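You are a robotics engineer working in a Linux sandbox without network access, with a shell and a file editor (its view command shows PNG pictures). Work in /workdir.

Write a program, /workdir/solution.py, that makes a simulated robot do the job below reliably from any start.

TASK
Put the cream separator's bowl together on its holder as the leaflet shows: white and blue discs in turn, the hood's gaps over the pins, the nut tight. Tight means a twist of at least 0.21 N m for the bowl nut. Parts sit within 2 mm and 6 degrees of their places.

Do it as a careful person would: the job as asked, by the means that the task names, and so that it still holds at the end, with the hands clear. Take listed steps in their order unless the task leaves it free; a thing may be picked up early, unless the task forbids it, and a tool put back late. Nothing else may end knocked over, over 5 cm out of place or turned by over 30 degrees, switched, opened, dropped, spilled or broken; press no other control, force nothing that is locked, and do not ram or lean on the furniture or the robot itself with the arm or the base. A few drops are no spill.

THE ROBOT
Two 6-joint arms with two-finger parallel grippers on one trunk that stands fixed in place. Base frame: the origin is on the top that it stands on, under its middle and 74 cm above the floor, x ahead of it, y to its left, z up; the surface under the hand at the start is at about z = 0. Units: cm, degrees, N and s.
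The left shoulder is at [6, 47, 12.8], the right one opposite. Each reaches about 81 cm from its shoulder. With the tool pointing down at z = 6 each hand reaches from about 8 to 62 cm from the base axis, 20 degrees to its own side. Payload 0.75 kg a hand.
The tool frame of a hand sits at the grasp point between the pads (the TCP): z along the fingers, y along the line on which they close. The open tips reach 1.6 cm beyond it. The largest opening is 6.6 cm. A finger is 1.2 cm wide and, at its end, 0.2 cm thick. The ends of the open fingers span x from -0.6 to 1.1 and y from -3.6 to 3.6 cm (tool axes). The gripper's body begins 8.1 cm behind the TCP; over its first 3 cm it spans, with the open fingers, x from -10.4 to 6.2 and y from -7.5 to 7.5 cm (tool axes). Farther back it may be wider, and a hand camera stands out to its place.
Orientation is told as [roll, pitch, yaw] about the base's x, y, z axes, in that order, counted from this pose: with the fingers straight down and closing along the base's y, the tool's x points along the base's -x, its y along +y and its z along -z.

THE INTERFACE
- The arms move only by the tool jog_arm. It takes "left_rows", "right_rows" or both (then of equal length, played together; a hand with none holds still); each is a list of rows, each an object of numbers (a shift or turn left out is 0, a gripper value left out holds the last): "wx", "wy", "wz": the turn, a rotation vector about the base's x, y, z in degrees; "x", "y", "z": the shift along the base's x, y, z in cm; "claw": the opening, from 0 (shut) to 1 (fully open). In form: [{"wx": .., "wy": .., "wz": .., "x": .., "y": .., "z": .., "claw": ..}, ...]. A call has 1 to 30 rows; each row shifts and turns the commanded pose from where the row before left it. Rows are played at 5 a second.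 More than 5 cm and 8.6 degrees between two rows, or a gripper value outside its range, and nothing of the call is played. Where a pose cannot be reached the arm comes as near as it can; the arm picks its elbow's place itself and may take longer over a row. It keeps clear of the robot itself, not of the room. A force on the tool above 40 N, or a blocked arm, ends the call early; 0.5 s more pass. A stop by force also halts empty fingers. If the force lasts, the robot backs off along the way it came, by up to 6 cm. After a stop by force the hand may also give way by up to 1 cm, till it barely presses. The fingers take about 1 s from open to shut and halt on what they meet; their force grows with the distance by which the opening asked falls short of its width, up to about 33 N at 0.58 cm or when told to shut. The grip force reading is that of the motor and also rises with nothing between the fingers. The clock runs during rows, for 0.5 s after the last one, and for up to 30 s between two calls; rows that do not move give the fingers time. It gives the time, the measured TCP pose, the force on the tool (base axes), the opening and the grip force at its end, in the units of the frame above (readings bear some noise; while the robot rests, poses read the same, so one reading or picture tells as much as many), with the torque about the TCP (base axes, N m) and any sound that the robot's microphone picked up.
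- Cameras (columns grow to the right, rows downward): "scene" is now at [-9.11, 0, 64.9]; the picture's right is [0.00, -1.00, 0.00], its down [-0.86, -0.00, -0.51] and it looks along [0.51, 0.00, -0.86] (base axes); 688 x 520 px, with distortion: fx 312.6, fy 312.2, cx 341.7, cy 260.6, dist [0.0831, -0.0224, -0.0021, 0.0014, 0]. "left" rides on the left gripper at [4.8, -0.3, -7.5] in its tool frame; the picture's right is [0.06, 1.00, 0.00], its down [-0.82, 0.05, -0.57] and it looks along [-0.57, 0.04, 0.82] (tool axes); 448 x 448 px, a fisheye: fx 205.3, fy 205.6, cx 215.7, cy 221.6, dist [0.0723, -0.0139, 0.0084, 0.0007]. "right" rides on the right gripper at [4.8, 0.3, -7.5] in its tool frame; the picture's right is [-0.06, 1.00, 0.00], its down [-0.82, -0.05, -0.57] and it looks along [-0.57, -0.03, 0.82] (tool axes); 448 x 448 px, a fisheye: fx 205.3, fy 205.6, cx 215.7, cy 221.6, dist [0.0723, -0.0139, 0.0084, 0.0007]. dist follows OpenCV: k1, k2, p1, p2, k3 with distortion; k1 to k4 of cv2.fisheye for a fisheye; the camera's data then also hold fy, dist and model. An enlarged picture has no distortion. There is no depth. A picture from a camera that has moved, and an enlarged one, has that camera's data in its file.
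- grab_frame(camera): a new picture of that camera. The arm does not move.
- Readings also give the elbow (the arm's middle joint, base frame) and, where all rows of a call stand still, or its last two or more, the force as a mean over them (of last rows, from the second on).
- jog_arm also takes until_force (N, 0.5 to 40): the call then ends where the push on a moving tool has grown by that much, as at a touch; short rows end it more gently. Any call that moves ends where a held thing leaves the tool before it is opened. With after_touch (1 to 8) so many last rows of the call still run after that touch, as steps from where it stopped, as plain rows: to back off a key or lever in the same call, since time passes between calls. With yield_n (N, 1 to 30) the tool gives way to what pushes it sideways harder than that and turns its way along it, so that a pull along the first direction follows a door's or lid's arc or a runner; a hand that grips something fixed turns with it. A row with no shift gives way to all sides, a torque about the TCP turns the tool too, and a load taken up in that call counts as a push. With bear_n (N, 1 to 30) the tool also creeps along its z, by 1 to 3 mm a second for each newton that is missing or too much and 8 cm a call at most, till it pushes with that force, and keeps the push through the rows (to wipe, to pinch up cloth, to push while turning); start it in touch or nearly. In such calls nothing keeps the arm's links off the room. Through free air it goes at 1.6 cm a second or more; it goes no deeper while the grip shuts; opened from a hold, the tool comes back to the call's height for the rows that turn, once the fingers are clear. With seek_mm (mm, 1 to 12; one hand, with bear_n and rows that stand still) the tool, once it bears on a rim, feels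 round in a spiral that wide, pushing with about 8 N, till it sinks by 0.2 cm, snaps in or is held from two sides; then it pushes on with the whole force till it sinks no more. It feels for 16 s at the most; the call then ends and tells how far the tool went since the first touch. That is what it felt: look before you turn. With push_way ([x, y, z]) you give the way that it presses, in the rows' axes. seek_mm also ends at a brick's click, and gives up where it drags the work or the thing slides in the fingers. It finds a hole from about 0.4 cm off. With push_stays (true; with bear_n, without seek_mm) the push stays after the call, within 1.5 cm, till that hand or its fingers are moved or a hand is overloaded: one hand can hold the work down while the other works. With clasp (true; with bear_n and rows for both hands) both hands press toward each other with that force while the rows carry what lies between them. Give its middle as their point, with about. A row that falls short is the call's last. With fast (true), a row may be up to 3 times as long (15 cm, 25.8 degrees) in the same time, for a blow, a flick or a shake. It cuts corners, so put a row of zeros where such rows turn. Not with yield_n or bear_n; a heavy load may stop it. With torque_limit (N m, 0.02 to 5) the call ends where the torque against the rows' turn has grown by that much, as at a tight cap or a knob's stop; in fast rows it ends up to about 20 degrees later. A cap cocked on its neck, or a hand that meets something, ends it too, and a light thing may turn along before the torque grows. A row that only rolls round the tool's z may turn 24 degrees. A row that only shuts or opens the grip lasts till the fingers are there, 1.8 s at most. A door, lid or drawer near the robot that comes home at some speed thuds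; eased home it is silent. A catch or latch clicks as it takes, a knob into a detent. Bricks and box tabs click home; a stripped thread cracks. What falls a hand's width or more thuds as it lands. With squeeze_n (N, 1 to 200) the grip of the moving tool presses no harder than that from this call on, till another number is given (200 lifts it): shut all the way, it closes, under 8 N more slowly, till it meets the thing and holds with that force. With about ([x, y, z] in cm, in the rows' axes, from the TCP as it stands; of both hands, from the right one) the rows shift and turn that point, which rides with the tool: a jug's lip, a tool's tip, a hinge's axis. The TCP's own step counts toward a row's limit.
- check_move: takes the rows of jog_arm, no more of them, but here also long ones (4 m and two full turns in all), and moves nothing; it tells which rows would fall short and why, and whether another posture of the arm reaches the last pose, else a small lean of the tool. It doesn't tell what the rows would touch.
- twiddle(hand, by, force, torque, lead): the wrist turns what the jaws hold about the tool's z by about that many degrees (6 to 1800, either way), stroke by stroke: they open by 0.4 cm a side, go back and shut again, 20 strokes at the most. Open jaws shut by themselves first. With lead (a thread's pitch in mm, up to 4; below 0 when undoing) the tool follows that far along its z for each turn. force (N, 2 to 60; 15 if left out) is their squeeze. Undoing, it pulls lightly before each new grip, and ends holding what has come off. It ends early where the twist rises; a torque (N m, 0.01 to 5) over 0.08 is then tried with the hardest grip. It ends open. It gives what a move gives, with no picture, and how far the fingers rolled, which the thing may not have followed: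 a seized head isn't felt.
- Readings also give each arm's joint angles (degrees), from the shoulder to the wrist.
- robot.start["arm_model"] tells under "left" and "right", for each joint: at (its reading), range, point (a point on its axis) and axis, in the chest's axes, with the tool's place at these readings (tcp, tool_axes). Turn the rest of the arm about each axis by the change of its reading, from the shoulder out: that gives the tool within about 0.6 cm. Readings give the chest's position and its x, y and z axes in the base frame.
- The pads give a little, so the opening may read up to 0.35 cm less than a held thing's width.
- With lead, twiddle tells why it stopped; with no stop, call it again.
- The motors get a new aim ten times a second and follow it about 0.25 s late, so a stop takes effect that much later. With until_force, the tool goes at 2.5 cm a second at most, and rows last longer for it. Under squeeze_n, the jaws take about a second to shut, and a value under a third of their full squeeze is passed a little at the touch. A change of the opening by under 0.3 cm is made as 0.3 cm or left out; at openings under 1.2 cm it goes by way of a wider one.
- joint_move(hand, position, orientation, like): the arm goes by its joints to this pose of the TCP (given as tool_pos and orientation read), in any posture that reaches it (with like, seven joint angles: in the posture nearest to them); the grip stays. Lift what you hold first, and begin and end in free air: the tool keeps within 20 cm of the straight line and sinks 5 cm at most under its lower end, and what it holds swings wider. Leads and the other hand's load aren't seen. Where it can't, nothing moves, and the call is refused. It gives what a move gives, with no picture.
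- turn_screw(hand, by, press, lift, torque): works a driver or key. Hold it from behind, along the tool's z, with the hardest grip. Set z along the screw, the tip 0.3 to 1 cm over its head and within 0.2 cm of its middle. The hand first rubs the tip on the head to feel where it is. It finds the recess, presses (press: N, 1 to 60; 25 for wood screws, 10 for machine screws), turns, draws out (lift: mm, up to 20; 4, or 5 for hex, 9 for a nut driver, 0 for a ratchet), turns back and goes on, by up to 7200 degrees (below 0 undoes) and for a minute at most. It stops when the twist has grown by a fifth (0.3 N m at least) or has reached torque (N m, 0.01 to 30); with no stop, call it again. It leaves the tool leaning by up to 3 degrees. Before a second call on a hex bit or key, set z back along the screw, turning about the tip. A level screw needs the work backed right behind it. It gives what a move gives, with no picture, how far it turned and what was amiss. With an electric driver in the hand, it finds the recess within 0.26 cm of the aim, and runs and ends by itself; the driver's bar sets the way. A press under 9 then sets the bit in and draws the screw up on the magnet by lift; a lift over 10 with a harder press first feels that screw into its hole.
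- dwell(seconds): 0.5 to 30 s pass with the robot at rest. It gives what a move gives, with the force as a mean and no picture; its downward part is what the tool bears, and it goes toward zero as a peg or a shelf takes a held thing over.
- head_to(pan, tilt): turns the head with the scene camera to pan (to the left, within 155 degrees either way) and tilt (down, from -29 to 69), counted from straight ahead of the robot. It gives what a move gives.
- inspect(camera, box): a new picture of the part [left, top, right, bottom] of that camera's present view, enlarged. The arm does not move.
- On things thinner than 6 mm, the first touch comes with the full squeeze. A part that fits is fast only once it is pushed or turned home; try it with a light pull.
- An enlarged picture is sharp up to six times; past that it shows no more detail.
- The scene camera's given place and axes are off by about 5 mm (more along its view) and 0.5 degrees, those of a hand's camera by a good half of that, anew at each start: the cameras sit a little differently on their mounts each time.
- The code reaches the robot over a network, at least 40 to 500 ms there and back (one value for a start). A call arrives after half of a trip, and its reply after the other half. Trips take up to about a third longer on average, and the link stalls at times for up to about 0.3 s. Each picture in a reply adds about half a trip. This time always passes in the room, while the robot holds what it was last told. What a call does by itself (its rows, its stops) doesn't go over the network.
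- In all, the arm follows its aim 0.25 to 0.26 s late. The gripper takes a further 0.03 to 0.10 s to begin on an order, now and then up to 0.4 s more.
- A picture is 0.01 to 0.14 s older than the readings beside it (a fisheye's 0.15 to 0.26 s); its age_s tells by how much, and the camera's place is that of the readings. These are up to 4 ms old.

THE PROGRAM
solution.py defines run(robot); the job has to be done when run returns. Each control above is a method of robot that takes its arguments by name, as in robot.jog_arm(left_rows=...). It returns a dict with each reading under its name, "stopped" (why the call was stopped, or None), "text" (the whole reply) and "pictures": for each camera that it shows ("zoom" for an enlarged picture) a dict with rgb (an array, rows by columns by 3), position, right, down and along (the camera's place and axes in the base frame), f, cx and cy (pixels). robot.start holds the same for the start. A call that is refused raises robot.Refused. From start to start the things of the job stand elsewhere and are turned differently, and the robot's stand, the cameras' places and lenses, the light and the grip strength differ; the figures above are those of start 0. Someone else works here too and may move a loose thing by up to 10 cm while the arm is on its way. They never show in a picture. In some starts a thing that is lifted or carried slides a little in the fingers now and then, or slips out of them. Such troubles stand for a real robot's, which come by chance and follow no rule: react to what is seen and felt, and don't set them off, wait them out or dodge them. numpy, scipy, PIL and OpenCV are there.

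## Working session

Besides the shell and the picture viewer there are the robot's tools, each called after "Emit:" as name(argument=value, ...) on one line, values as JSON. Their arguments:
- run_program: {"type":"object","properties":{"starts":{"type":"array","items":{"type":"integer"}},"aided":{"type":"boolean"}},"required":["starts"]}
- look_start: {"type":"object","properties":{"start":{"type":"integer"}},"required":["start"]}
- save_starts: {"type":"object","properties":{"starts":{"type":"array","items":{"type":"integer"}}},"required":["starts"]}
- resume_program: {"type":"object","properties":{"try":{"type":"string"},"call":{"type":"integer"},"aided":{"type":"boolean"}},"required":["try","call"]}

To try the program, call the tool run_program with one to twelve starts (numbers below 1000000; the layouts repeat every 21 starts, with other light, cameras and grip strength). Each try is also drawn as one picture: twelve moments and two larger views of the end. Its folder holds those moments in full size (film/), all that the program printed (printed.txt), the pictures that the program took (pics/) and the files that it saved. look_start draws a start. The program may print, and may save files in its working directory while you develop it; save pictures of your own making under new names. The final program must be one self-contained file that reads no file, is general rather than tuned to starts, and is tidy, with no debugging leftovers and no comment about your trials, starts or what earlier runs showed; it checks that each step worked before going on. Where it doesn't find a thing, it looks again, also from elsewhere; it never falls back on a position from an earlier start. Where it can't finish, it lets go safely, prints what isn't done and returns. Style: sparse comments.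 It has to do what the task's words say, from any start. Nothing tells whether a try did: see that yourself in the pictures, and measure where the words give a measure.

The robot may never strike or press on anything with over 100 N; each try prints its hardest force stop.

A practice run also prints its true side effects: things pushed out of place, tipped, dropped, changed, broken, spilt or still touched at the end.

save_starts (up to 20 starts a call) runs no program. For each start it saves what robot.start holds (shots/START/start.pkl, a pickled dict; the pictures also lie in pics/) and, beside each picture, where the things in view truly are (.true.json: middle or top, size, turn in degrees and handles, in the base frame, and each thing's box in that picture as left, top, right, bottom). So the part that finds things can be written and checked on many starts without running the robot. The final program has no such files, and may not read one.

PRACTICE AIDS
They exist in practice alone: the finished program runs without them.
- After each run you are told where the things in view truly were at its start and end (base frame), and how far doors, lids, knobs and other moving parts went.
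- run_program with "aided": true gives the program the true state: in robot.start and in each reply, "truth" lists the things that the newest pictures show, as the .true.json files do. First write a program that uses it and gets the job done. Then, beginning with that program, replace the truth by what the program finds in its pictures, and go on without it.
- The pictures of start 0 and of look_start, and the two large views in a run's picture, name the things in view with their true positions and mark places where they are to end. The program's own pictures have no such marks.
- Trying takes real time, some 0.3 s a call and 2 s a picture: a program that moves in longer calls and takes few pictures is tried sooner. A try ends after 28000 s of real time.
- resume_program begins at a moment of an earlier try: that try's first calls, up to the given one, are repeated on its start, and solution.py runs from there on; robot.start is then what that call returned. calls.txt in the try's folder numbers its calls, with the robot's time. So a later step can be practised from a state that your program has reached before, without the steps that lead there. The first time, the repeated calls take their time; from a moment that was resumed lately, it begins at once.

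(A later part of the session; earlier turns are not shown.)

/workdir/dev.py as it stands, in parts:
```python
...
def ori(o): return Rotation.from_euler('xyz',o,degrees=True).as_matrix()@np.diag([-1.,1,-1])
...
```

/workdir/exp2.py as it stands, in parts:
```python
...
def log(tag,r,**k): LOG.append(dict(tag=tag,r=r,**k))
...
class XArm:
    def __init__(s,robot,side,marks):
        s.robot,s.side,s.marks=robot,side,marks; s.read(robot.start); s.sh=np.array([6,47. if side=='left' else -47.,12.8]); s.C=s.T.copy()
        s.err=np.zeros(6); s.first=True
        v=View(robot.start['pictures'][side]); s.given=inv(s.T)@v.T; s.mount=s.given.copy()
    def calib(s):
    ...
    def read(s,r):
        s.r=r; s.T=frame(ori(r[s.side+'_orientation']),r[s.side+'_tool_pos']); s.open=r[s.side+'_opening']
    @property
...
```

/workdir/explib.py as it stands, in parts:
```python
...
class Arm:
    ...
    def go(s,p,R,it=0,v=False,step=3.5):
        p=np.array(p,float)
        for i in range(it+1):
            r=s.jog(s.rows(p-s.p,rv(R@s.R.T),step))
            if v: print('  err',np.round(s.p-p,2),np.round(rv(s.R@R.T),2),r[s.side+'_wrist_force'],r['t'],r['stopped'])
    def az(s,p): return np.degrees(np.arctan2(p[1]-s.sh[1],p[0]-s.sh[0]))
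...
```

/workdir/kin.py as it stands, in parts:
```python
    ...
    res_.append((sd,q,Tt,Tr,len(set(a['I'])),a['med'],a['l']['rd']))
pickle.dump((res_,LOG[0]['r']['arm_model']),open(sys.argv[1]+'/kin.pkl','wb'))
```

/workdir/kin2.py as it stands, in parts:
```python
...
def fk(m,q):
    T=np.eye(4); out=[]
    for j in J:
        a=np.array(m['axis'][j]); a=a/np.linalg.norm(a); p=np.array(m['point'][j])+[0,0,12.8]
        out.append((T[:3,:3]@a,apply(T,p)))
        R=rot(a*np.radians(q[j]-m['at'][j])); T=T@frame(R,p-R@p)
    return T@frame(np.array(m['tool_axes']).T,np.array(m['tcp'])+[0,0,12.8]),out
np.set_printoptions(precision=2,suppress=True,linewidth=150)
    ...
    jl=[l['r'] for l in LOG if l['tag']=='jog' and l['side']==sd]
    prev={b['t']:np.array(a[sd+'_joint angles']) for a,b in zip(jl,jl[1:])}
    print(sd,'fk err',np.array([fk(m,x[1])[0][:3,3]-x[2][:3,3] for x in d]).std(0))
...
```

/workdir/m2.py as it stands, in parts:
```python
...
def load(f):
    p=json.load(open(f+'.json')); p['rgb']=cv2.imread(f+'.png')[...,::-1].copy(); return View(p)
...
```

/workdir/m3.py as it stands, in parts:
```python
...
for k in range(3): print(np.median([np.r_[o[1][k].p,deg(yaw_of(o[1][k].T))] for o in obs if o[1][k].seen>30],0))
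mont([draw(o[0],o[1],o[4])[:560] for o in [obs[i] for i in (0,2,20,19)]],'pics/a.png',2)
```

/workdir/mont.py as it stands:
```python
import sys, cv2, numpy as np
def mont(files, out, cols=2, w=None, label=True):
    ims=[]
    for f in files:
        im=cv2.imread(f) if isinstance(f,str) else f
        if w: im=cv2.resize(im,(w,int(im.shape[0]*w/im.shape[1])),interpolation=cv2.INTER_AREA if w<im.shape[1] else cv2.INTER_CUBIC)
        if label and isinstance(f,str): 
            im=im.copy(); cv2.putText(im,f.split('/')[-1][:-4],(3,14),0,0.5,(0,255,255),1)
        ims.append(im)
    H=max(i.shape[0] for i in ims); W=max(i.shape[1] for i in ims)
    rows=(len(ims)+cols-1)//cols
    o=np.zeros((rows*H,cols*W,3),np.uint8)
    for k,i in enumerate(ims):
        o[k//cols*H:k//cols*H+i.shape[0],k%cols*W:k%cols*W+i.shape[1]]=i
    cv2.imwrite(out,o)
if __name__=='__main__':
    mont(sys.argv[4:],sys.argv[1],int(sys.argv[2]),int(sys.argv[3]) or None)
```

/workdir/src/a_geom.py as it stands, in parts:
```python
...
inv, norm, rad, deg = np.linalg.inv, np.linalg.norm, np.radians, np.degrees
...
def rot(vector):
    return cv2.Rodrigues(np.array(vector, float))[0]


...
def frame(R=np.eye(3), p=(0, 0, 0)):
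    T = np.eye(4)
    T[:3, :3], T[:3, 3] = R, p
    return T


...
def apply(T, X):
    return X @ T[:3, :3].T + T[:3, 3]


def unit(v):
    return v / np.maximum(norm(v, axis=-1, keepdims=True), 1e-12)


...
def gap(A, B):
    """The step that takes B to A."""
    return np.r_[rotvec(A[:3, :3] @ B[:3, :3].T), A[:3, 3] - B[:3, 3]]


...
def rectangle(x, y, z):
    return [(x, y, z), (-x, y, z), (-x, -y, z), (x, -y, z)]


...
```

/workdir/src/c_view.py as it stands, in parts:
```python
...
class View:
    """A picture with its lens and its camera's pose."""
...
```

```bash
cd /workdir; cat > hy.py <<'E'
from dev import *
import matplotlib; matplotlib.use('Agg'); import matplotlib.pyplot as plt
E
python3 hy.py 2>&1 | tail -1; cat > hy.py <<'E'
from dev import *
J6=[0,1,3,4,5,6]
def fk(m,q):
    T=np.eye(4); ax=[]
    for j,a in zip(J6,q):
        u=unit(np.array(m['axis'][j],float)); p=np.array(m['point'][j])+[0,0,12.8]
        ax.append((T[:3,:3]@u,apply(T,p))); R=rot(u*rad(a-m['at'][j])); T=T@frame(R,p-R@p)
    u,_,v=np.linalg.svd(np.array(m['tool_axes']).T)
    T=T@frame(u@v,np.array(m['tcp'])+[0,0,12.8])
    return T,np.array([np.r_[a,np.cross(a,T[:3,3]-o)] for a,o in ax]).T*rad(1)
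def ik(m,T,q):
    q=np.array(q,float)
    for i in range(6):
        F,J=fk(m,q); q=q+np.linalg.solve(J,gap(T,F))
    return q
def getdata(run,sd):
    LOG=pickle.load(open(f'runs/{run}/log.pkl','rb')); m=LOG[0]['r']['arm_model'][sd]; D=[]
    s0=LOG[0]['r']; given=inv(frame(ori(s0[sd+'_orientation']),s0[sd+'_tool_pos']))@View(s0['pictures'][sd]).T
    for l in LOG:
        if l.get('side')!=sd: continue
        if l['tag']=='jog': C=l['C']
        if l['tag']=='hyst':
            rd=l['rd']; q=np.array(rd[sd+'_joint angles'])[J6]; T=frame(ori(rd[sd+'_orientation']),rd[sd+'_tool_pos'])
            F,J=fk(m,q); w=np.r_[np.array(rd[sd+'_wrist_torque'])*100,rd[sd+'_wrist_force']]
            D.append((ik(m,C,q),q,ik(m,T,q),ik(m,View(l['r']['pictures'][sd]).T@inv(given),q),ik(m,l['cam']@inv(l['mount']),q),J.T@w/rad(1)/100,l['doubt']))
    return [np.array(a) for a in zip(*D)],m
if __name__=='__main__':
  ims=[]
  for run,sd in (('007_start0','left'),('007_start0','right'),('007_start4','left'),('007_start4','right')):
    (qc,q,qp,qg,qt,tau,dbt),m=getdata(run,sd)
    print(run,sd,'q-qp',(q-qp).std(0),'qg-qp',(qg-qp).std(0),'doubt',deg(np.median(dbt[:,:3],0)),np.median(dbt[:,3:],0))
    lag=qc-qp; e=qt-qp
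    for j in range(6):
        for x,y,sx,sy in ((np.diff(qp[:,j]),lag[1:,j]-lag[:,j].mean(),2,1.2),(np.diff(qp[:,j]),e[1:,j]-e[:,j].mean(),2,1.2),(lag[:,j]-lag[:,j].mean(),e[:,j]-e[:,j].mean(),1.2,1.2))[0:2]:
            im=np.full((200,240,3),255,np.uint8); cv2.line(im,(120,0),(120,200),(200,200,200)); cv2.line(im,(0,100),(240,100),(200,200,200)); cv2.rectangle(im,(0,0),(239,199),(0,0,0))
            for a,b in zip(x,y): cv2.circle(im,(int(120+a/sx*120),int(100-b/sy*100)),2,(200,0,0) if len(ims)%2==0 else (0,0,220),-1)
            cv2.putText(im,f'{run[-1]}{sd[0]} j{j}',(3,14),0,.45,(0,0,0)); ims.append(im)
  order=[k*12+j*2+t for k in range(4) for t in (0,1) for j in range(6)]
  mont([ims[i] for i in order],'pics/a.png',6)
E
python3 hy.py
```

```text
ModuleNotFoundError: No module named 'matplotlib'
007_start0 left q-qp [0.04 0.06 0.08 0.03 0.07 0.05] qg-qp [0.04 0.08 0.14 0.07 0.1  0.06] doubt [0.08 0.15 0.07] [0.05 0.02 0.04]
007_start0 right q-qp [0.04 0.03 0.05 0.04 0.05 0.06] qg-qp [0.04 0.05 0.07 0.06 0.08 0.07] doubt [0.07 0.14 0.07] [0.05 0.02 0.04]
007_start4 left q-qp [0.03 0.05 0.07 0.04 0.06 0.06] qg-qp [0.03 0.06 0.1  0.04 0.06 0.06] doubt [0.07 0.17 0.07] [0.05 0.02 0.03]
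007_start4 right q-qp [0.04 0.04 0.06 0.06 0.05 0.06] qg-qp [0.03 0.04 0.07 0.05 0.06 0.06] doubt [0.11 0.18 0.09] [0.06 0.03 0.04]
```

View /workdir/pics/a.png

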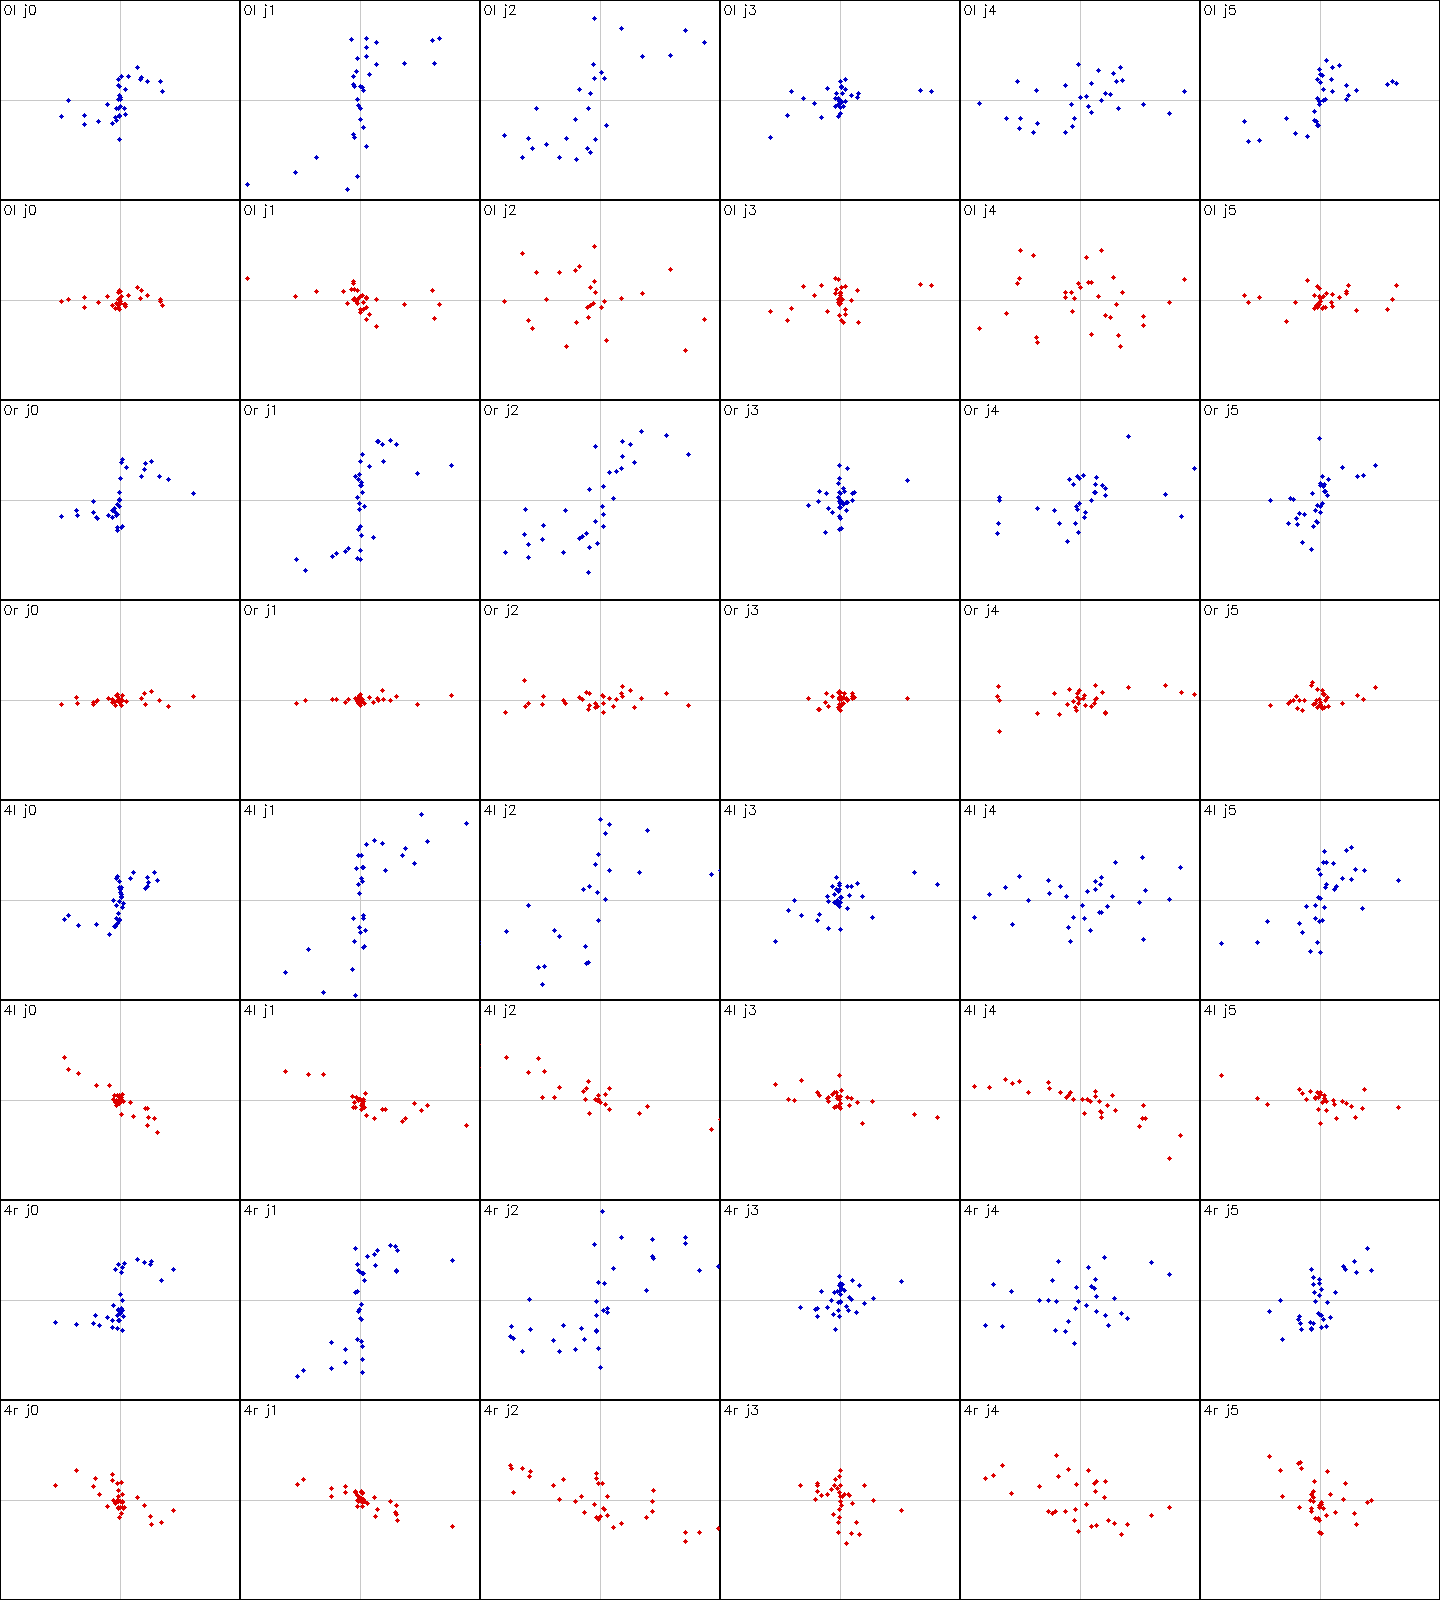

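```bash
cd /workdir; ls; wc -l src/*.py exp2.py dev.py hy.py; cat src/a_geom.py
```

```text
dev.py
exp2.py
explib.py
fing.py
fing2.py
hy.py
kin.py
kin2.py
m1.py
m2.py
m3.py
mont.py
pics
runs
shape.py
sheet.py
shots
solution.py
src
start0
vis0.py
x3.py
  191 src/a_geom.py
   53 src/b_parts.py
  194 src/c_view.py
   66 exp2.py
   43 dev.py
   39 hy.py
  586 total
"""Puts the cream separator's bowl together on its holder, guided by the cameras."""
import cv2
import numpy as np
from scipy.spatial import ConvexHull
from scipy.spatial.transform import Rotation

inv, norm, rad, deg = np.linalg.inv, np.linalg.norm, np.radians, np.degrees
UP = np.array([0.0, 0.0, 1.0])


# ---------------------------------------------------------------- geometry

def rot(vector):
    return cv2.Rodrigues(np.array(vector, float))[0]


def rotvec(R):
    return Rotation.from_matrix(R).as_rotvec()


def frame(R=np.eye(3), p=(0, 0, 0)):
    T = np.eye(4)
    T[:3, :3], T[:3, 3] = R, p
    return T


def upright(p, yaw=0.0):
    return frame(rot(UP * yaw), p)


def apply(T, X):
    return X @ T[:3, :3].T + T[:3, 3]


def unit(v):
    return v / np.maximum(norm(v, axis=-1, keepdims=True), 1e-12)


def nudged(T, step):
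    """T turned about its own origin by step[:3] and shifted by step[3:]."""
    return frame(rot(step[:3]) @ T[:3, :3], T[:3, 3] + step[3:])


def gap(A, B):
    """The step that takes B to A."""
    return np.r_[rotvec(A[:3, :3] @ B[:3, :3].T), A[:3, 3] - B[:3, 3]]


def swing(a, b):
    """The shortest turn from direction a to direction b."""
    axis = np.cross(a, b)
    return rot(unit(axis) * np.arctan2(norm(axis), a @ b))


def yaw_of(T):
    level = swing(T[:3, 2], UP) @ T[:3, 0]
    return np.arctan2(level[1], level[0])


def tilt_of(T):
    return deg(np.arccos(np.clip(T[2, 2], -1, 1)))


def wrap(angle, period=2 * np.pi):
    return (angle + period / 2) % period - period / 2


def spread(tilt, yaw, level, height):
    """Standard deviations of a pose, from degrees and centimetres."""
    return np.array([rad(tilt), rad(tilt), rad(yaw), level, level, height])


# ------------------------------------------------------------------ shapes

class Lathe:
    """A solid of revolution, given by (radius, height) pairs from the bottom up."""

    def __init__(self, profile, at=(0, 0, 0)):
        self.at = np.array(at, float)
        bands = [(*a, *b) for a, b in zip(profile, profile[1:]) if b[1] > a[1]]
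        self.r0, self.z0, self.r1, self.z1 = np.array(bands, float).T
        self.middle = self.at + UP * (self.z0[0] + self.z1[-1]) / 2
        self.reach = np.hypot(max(r for r, _ in profile), (self.z1[-1] - self.z0[0]) / 2)

    def blocks(self, X, eye, grow):
        X, d = (X - self.at)[:, None], (eye - X)[:, None]
        dz = np.where(abs(d[..., 2]) < 1e-6, 1e-6, d[..., 2])
        ta, tb = (self.z0 - X[..., 2]) / dz, (self.z1 - X[..., 2]) / dz
        lo, hi = np.maximum(np.minimum(ta, tb), 1e-4), np.minimum(np.maximum(ta, tb), 1)
        slope = (self.r1 - self.r0) / (self.z1 - self.z0)
        r, dr = self.r0 + grow + slope * (X[..., 2] - self.z0), slope * dz
        a = (d[..., :2] ** 2).sum(-1) - dr ** 2
        b = (X[..., :2] * d[..., :2]).sum(-1) - r * dr
        c = (X[..., :2] ** 2).sum(-1) - r ** 2
        nearest = np.clip(-b / np.where(a > 1e-9, a, 1e-9), lo, hi)
        inside = np.min([(a * t + 2 * b) * t + c for t in (lo, hi, nearest)], axis=0) < 0
        return (inside & (hi > lo)).any(1)


class Hull:
    """The convex solid around some points."""

    def __init__(self, points):
        points = np.array(points, float)
        self.planes = np.unique(ConvexHull(points).equations.round(6), axis=0)
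        self.middle = (points.min(0) + points.max(0)) / 2
        self.reach = norm(points - self.middle, axis=1).max()

    def blocks(self, X, eye, grow):
        height = X @ self.planes[:, :3].T + self.planes[:, 3] - grow
        rate = (eye - X) @ self.planes[:, :3].T
        t = -height / np.where(abs(rate) < 1e-9, 1e-9, rate)
        enter = np.where(rate <= -1e-9, t, 0).max(1)
        leave = np.where(rate > -1e-9, t, 1).min(1)
        return np.maximum(enter, 0) < np.minimum(leave, 1)


def blocked(solids, X, eye, grow):
    out = np.zeros(len(X), bool)
    way = unit(X - eye)
    for solid in solids:
        to = solid.middle - eye
        near = np.flatnonzero((to @ to - (way @ to) ** 2 < (solid.reach + 0.5) ** 2) & ~out)
        if len(near):
            out[near] = solid.blocks(X[near], eye, grow)
    return out


def rectangle(x, y, z):
    return [(x, y, z), (-x, y, z), (-x, -y, z), (x, -y, z)]


def loop(corners):
    return list(zip(corners, corners[1:] + corners[:1]))


class Shape:
    """Solids, and the circles, flanks and lines on them that show as edges.

    A circle is (radius, height, wall, x, y); wall is the height of a thin band
    below it, negative where the band faces inward.
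    """

    def __init__(self, solids, circles=(), flanks=(), lines=()):
        self.solids = list(solids)
        self.circles = [np.r_[c, 0, 0, 0][:5] for c in circles]
        self.flanks = list(flanks)
        self.lines = [np.array(line, float) for line in lines]

    def edges(self, eye, f, pitch=3.0):
        """Points on the edges that show from eye, some pixels apart, and their directions."""
        lines = list(self.lines)
        for (r0, z0), (r1, z1) in self.flanks:
            c = (r0 + (r1 - r0) / (z1 - z0) * (eye[2] - z0)) / max(norm(eye[:2]), 1e-6)
            if abs(c) < 0.97:
                for a in np.arctan2(eye[1], eye[0]) + np.array([1, -1]) * np.arccos(c):
                    u = np.array([np.cos(a), np.sin(a), 0])
                    lines.append(np.array([u * r0 + UP * z0, u * r1 + UP * z1]))
        X, D, E = [], [], []
        for k, (r, z, wall, x, y) in enumerate(self.circles):
            n = int(np.clip(2 * np.pi * r * f / norm(eye - (x, y, z)) / pitch, 8, 90))
            a = np.arange(n) * 2 * np.pi / n
            out = np.c_[np.cos(a), np.sin(a), np.zeros(n)]
            top = r * out + (x, y, z)
            band = wall * f * (out * (eye - top)).sum(1) / ((eye - top) ** 2).sum(1)
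            wide = band > 2.5
            top[(band > 0) & ~wide, 2] -= abs(wall) / 2
            X += [top, top[wide] - UP * abs(wall)]
            D.append(np.cross(UP, np.r_[out, out[wide]]))
            E.append(np.full(n + wide.sum(), k))
        for k, (a, b) in enumerate(lines, len(self.circles)):
            angle = np.arccos(min(unit(a - eye) @ unit(b - eye), 1))
            n = int(np.clip(angle * f / pitch, 1, 50))
            X.append(a + (np.arange(n)[:, None] + 0.75) / (n + 0.5) * (b - a))
            D.append(np.tile(unit(b - a), (n, 1)))
            E.append(np.full(n, k))
        X, D, E = np.vstack(X), np.vstack(D), np.concatenate(E)
        seen = ~blocked(self.solids, X, eye, -0.02)
        return X[seen], D[seen], E[seen]


class Body:
    """A shape at a pose that is known to within sigma; held ones ride with the camera."""

    def __init__(self, shape, T, sigma, name="", held=False):
        self.shape, self.T, self.sigma, self.name, self.held = shape, T, sigma, name, held
        self.support, self.seen = 0.0, 0

    @property
    def p(self):
        return self.T[:3, 3]
```

```bash
cd /workdir; cat src/b_parts.py src/c_view.py
```

```text
# The parts, each with its origin in the middle of its foot (cm).

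def turned(profile, circles, flanks, solids=(), lines=()):
    sides = [(profile[k], profile[k + 1]) for k in flanks]
    return Shape([Lathe(profile), *solids], circles, sides, lines)


def both_ends(points):
    return [np.array(points, float) * (s, s, 1) for s in (1, -1)]


PIN = [(r, y, z) for r in (3.6, 4.1) for y, z in ((0.25, 1.2), (0.25, 3.0), (0, 3.45), (-0.25, 3.0), (-0.25, 1.2))]
PIN_LINES = [line for a, b in ((0, 1), (1, 2), (2, 3), (3, 4), (5, 6), (6, 7), (7, 8), (8, 9), (2, 7), (1, 6), (3, 8))
             for line in both_ends([PIN[a], PIN[b]])]
GAP_LINES = [line for y in (0.45, -0.45) for line in both_ends([(3.55, y, 0.5), (3.98, y, 0.5)])]
HEXAGON = [(1.732 * np.cos(a), 1.732 * np.sin(a)) for a in rad(np.arange(30, 390, 60))]

BASE = turned([(3.8, 1.2), (3.8, 1.7), (3.05, 1.7), (2.95, 2), (0.7, 2), (0.7, 10.1), (0.4, 10.6)],
              [(3.8, 1.7, 0.5), (2.98, 2, 0.3), (0.7, 2), (0.4, 10.6)], [4],
              [Hull(p) for p in both_ends(PIN)], PIN_LINES)
RING = Shape([], [(3.55, 0.4, 0.4), (3.15, 0.4, -0.4)])
CONE = turned([(2.75, 0), (2.75, 0.07), (1.35, 1.7), (1.05, 1.7), (1.05, 5.2), (0.92, 5.7)],
              [(2.75, 0.07, 0.07), (1.35, 1.7), (0.75, 5.7)], [1, 3])
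DISC = turned([(3, 0), (3, 0.25), (1.45, 2)], [(3, 0.25, 0.25), (1.1, 2)], [1])
TOP_DISC = turned([(3, 0), (3, 0.25), (1.4, 2), (1.4, 3.4)], [(3, 0.25, 0.25), (1.4, 3.4), (1.1, 3.4)], [1, 2])
HOOD = turned([(4, 0), (4, 0.5), (3.54, 0.5), (3.54, 3.74), (1.82, 5.74), (1.82, 7.2)],
              [(4, 0.5), (3.54, 0.5), (3.54, 3.74), (1.82, 5.74), (1.8, 7.2), (0.73, 7.2)], [2, 3, 4],
              lines=GAP_LINES)
NUT = Shape([Hull([(x, y, z) for x, y in HEXAGON for z in (0, 1.3)])], [(0.72, 1.3)],
            lines=[line for z in (0, 1.3) for line in loop([(x, y, z) for x, y in HEXAGON])])
HOLDER = Shape([Hull(rectangle(5.12, 3.52, 0) + rectangle(5.12, 3.52, 1.03)),
                Hull(rectangle(2.43, 1.82, 1) + rectangle(2.43, 1.82, 2.5))],
               [(0.36, 1.22, 0, x, y) for x, y, _ in rectangle(4.12, 2.52, 0)],
               lines=loop(rectangle(5.12, 3.52, 1.03)) + loop(rectangle(2.43, 1.82, 2.5))
               + loop(rectangle(1.52, 0.92, 2.5)))
BOARD = Shape([Hull(rectangle(13.79, 8.98, 0) + rectangle(13.79, 8.98, 0.97))],
              lines=loop(rectangle(13.79, 8.98, 0.97)))


def fingers(opening):
    """The two fingers in the tool's frame."""
    wedge = [(1.0, -0.1, 1.65), (-0.3, -0.1, 1.65), (1.0, 0.3, 1.65), (-2.7, 0.5, -5.3),
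             (1.9, 0.5, -3.6), (2.05, 2.9, -3.6), (-2.7, 3, -5.3)]
    knuckle = [(x, y, z) for x in (-2.5, 2.5) for y in (0.55, 3.5) for z in (-3.6, -8)]
    tip = [[(0.75, 0, 1.6), (-0.22, 0, 1.6)], [(-0.22, 0, 1.6), (-2.32, 0.57, -4.07)],
           [(0.75, 0.2, 1.6), (1.49, 1.75, -2.07)]]

    def pair(points):
        return [(np.array(points) + (0, opening / 2, 0)) * (1, s, 1) for s in (1, -1)]
    return (Shape([Hull(p) for p in pair(wedge) + pair(knuckle)]),
            Shape([], lines=[line for ends in tip for line in pair(ends)]))


# ------------------------------------------------------------------ seeing

class View:
    """A picture with its lens and its camera's pose."""

    def __init__(self, picture):
        self.rgb, self.model, self.dist = picture["rgb"], picture.get("model"), picture.get("dist")
        self.f = np.array([picture["f"], picture.get("fy", picture["f"])])
        self.c = np.array([picture["cx"], picture["cy"]])
        u, _, v = np.linalg.svd(np.array([picture[k] for k in ("right", "down", "along")]).T)
        self.T = frame(u @ v, picture["position"])
        self.soft = cv2.GaussianBlur(self.rgb.astype(np.float32), (0, 0), 0.6)
        self.tone = np.sqrt(self.soft + 8)
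        self.slopes = {}

    def project(self, X):
        P = (X - self.T[:3, 3]) @ self.T[:3, :3]
        if self.model == "fisheye":
            r = np.maximum(np.hypot(P[..., 0], P[..., 1]), 1e-9)
            t, k = np.arctan2(r, P[..., 2]), self.dist
            q = np.minimum(t * t, 3)
            t = t * (1 + q * (k[0] + q * (k[1] + q * (k[2] + q * k[3]))))
            return P[..., :2] * (t / r)[..., None] * self.f + self.c
        x, y = (P[..., k] / np.maximum(P[..., 2], 1e-3) for k in (0, 1))
        if self.model == "radial":
            k1, k2, p1, p2, k3 = self.dist
            q = np.minimum(x * x + y * y, 2.5)
            g = 1 + q * (k1 + q * (k2 + q * k3))
            x, y = (x * g + 2 * p1 * x * y + p2 * (q + 2 * x * x),
                    y * g + 2 * p2 * x * y + p1 * (q + 2 * y * y))
        return np.stack([x, y], -1) * self.f + self.c

    def ground(self, uv, z):
        """Where the ray through a pixel meets the level z."""
        d = (np.asarray(uv, float) - self.c) / self.f
        for _ in range(12):
            t = norm(d) + 1e-9
            way = self.T[:3, :3] @ (np.r_[d * np.sin(t) / t, np.cos(t)] if self.model == "fisheye" else np.r_[d, 1])
            d = d + 0.7 * (uv - self.project(self.T[:3, 3] + way)) / self.f
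        return self.T[:3, 3] + way * (z - self.T[2, 3]) / way[2]

    def shows(self, uv, margin=4):
        h, w = self.rgb.shape[:2]
        ok = (uv > margin).all(-1) & (uv[..., 0] < w - margin) & (uv[..., 1] < h - margin)
        if self.model == "fisheye":
            ok &= norm((uv - self.c) / self.f, axis=-1) < 1.17
        return ok

    @staticmethod
    def sample(image, uv):
        flat = np.clip(uv, -9, 9999).reshape(-1, 2).astype(np.float32)
        grid = np.resize(flat, (len(flat) // 512 + 1, 512, 2))
        out = cv2.remap(image, grid, None, cv2.INTER_LINEAR, borderMode=cv2.BORDER_REPLICATE)
        return out.reshape(-1, *image.shape[2:])[:len(flat)].reshape(*uv.shape[:-1], *image.shape[2:])

    def agreement(self, uv, n, blur):
        """How far the picture has an edge across n at each of these pixels, from -1 to 1."""
        if blur not in self.slopes:
            gx, gy = (cv2.Sobel(self.tone, cv2.CV_32F, a, 1 - a) / 8 for a in (1, 0))
            field = np.dstack([(gx * gx - gy * gy).sum(2), 2 * (gx * gy).sum(2), (gx * gx + gy * gy).sum(2)])
            field = cv2.GaussianBlur(field, (0, 0), 0.7)
            field = field[..., :2] / (field[..., 2:] + 0.08)
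            self.slopes[blur] = cv2.GaussianBlur(field, (0, 0), blur) if blur else field
        g = self.sample(self.slopes[blur], uv)
        return g[..., 0] * (n[..., 0] ** 2 - n[..., 1] ** 2) + g[..., 1] * 2 * n[..., 0] * n[..., 1]

    def crossings(self, uv, n, reach):
        """Offsets and strengths of the edges met along the normals."""
        s = np.arange(-reach - 1, reach + 1.01, 0.5)
        line = uv[:, None] + n[:, None] * s[:, None]
        side = np.c_[-n[:, 1], n[:, 0]][:, None]
        left, mid, right = (self.sample(self.tone, line + k * side) for k in (-1.2, 0, 1.2))
        tone = (left + mid + right) / 3
        g = norm(tone[:, 2:] - tone[:, :-2], axis=2)
        along = norm(left - right, axis=2)[:, 2:-2] / 2.4
        a, b, c = g[:, :-2], g[:, 1:-1], g[:, 2:]
        strength = np.where((b >= a) & (b > c) & (b > 1.5 * along), b, 0)
        return s[2:-2] + np.clip(0.25 * (a - c) / np.minimum(a - 2 * b + c, -1e-6), -0.3, 0.3), strength

    def place(self, body):
        return self.T @ body.T if body.held else body.T

    def outline(self, body, others=(), pitch=3.0):
        """The body's edge points that show: in its own frame, their directions and edge numbers."""
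        T, eye = self.place(body), self.T[:3, 3]
        X, D, E = body.shape.edges(apply(inv(T), eye), self.f[0], pitch)
        W = apply(T, X)
        ok = self.shows(self.project(W))
        for other in others:
            if other is not body and ok.any():
                back = inv(self.place(other))
                ok[ok] = ~blocked(other.shape.solids, apply(back, W[ok]), apply(back, eye), 0.08)
        return X[ok], D[ok], E[ok]

    def normals(self, T, X, D):
        uv = self.project(apply(T, X))
        t = unit(self.project(apply(T, X + 0.01 * D)) - uv)
        return uv, np.stack([t[..., 1], -t[..., 0]], -1)


def fit(view, bodies, camera=None, cover=(), reaches=(5, 4, 3, 2, 2, 1.5)):
    """Moves the bodies, and the camera if its sigma is given, till their edges meet the picture's."""
    everything = [*bodies, *cover]
    start = [b.T.copy() for b in bodies] + [view.T.copy()]
    sigma = np.concatenate([b.sigma for b in bodies] + [np.zeros(6) if camera is None else camera])
    prior = 1 / np.maximum(sigma, 1e-6) ** 2
    normal = np.diag(prior)
    for turn, reach in enumerate(reaches):
        if turn % 2 == 0:
            marks = [view.outline(b, everything) for b in bodies]
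            owner = np.concatenate([np.full(len(m[0]), k) for k, m in enumerate(marks)])
            if not len(owner):
                break
        uv, n = map(np.vstack, zip(*(view.normals(view.place(b), *m[:2]) for b, m in zip(bodies, marks))))
        offsets, strength = view.crossings(uv, n, reach)
        merit = np.minimum(strength, 1.5) ** 0.7 * (strength > 0.12)
        for scale in (0.6 * reach, 0.4 * reach, 0.3 * reach):
            W = np.vstack([apply(view.place(b), m[0]) for b, m in zip(bodies, marks)])
            now = view.project(W)
            miss = offsets - ((now - uv) * n).sum(1)[:, None]
            weight = merit / (1 + (miss / scale) ** 2) ** 2
            pick = np.arange(len(W)), weight.argmax(1)
            miss, weight = miss[pick], weight[pick] * 2
            g = np.stack([((view.project(W + e) - now) * n).sum(1) for e in np.eye(3) * 1e-3], 1) * 1e3
            J = np.zeros((len(W), len(prior)))
            for k, b in enumerate(bodies):
                i = owner == k
                axes = view.T[:3, :3] if b.held else np.eye(3)
                J[i, 6 * k:6 * k + 6] = np.c_[np.cross(W[i] - view.place(b)[:3, 3], g[i]) @ axes, g[i] @ axes]
                if not b.held:
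                    J[i, -6:] = -np.c_[np.cross(W[i] - view.T[:3, 3], g[i]), g[i]]
            drift = np.concatenate([gap(T, T0) for T, T0 in zip([b.T for b in bodies] + [view.T], start)])
            normal = J.T @ (J * weight[:, None]) + np.diag(prior)
            step = np.linalg.solve(normal, J.T @ (weight * miss) - prior * drift).reshape(-1, 6)
            for b, s in zip([*bodies, view], step):
                b.T = nudged(b.T, s)
    doubt = np.sqrt(np.diag(inv(normal))).reshape(-1, 6)
    for k, b in enumerate(bodies):
        mine = owner == k
        b.seen, b.doubt = mine.sum(), doubt[k]
        b.support = np.mean((abs(miss[mine]) < 0.8) & (weight[mine] > 0.05)) if b.seen else 0.0
    return doubt[-1]


def grid(*axes):
    return np.stack(np.meshgrid(*axes, indexing="ij"), -1).reshape(-1, len(axes))


def span(half, step):
    return np.arange(-round(half / step), round(half / step) + 1) * step


def scan(view, W, D, pivot, steps, blur):
    """The agreement of edge points with the picture after each of these steps about the pivot."""
    n = view.normals(np.eye(4), W, D)[1]
    scores = []
    for part in np.array_split(steps, len(steps) * len(W) // 200000 + 1):
        R = Rotation.from_rotvec(part[:, :3]).as_matrix().transpose(0, 2, 1)
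        P = (W - pivot) @ R + pivot + part[:, None, 3:]
        uv = view.project(P)
        if abs(steps[:, :3]).max() > 0.2:
            t = unit(view.project(P + 0.01 * D @ R) - uv)
            n = np.stack([t[..., 1], -t[..., 0]], -1)
        scores.append(view.agreement(uv, n, blur).mean(1))
    return np.concatenate(scores)


def edge_points(view, bodies, others, most=250):
    marks = [(view.place(b), *view.outline(b, others)[:2]) for b in bodies]
    W, D = np.vstack([apply(T, X) for T, X, _ in marks]), np.vstack([D @ T[:3, :3].T for T, _, D in marks])
    keep = np.linspace(0, len(W) - 1, min(most, len(W))).astype(int)
    return W[keep], D[keep]


def shift_camera(view, bodies, others, steps, blur=1.0):
    W, D = edge_points(view, bodies, others)
    if len(W) > 10:
        step = steps[scan(view, W, D, view.T[:3, 3], steps, blur).argmax()]
        R = rot(-step[:3])
        view.T = frame(R @ view.T[:3, :3], view.T[:3, 3] - R @ step[3:])


def shift_body(view, body, others, steps, blur=1.0):
    W, D = edge_points(view, [body], others, 150)
    if len(W) > 10:
        T = view.place(body)
        T = nudged(T, steps[scan(view, W, D, T[:3, 3], steps, blur).argmax()])
        body.T = inv(view.T) @ T if body.held else T


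def shifts(level, step, height=0.0, rise=0.4):
    return grid([0], [0], [0], span(level, step), span(level, step), span(height, rise))
```

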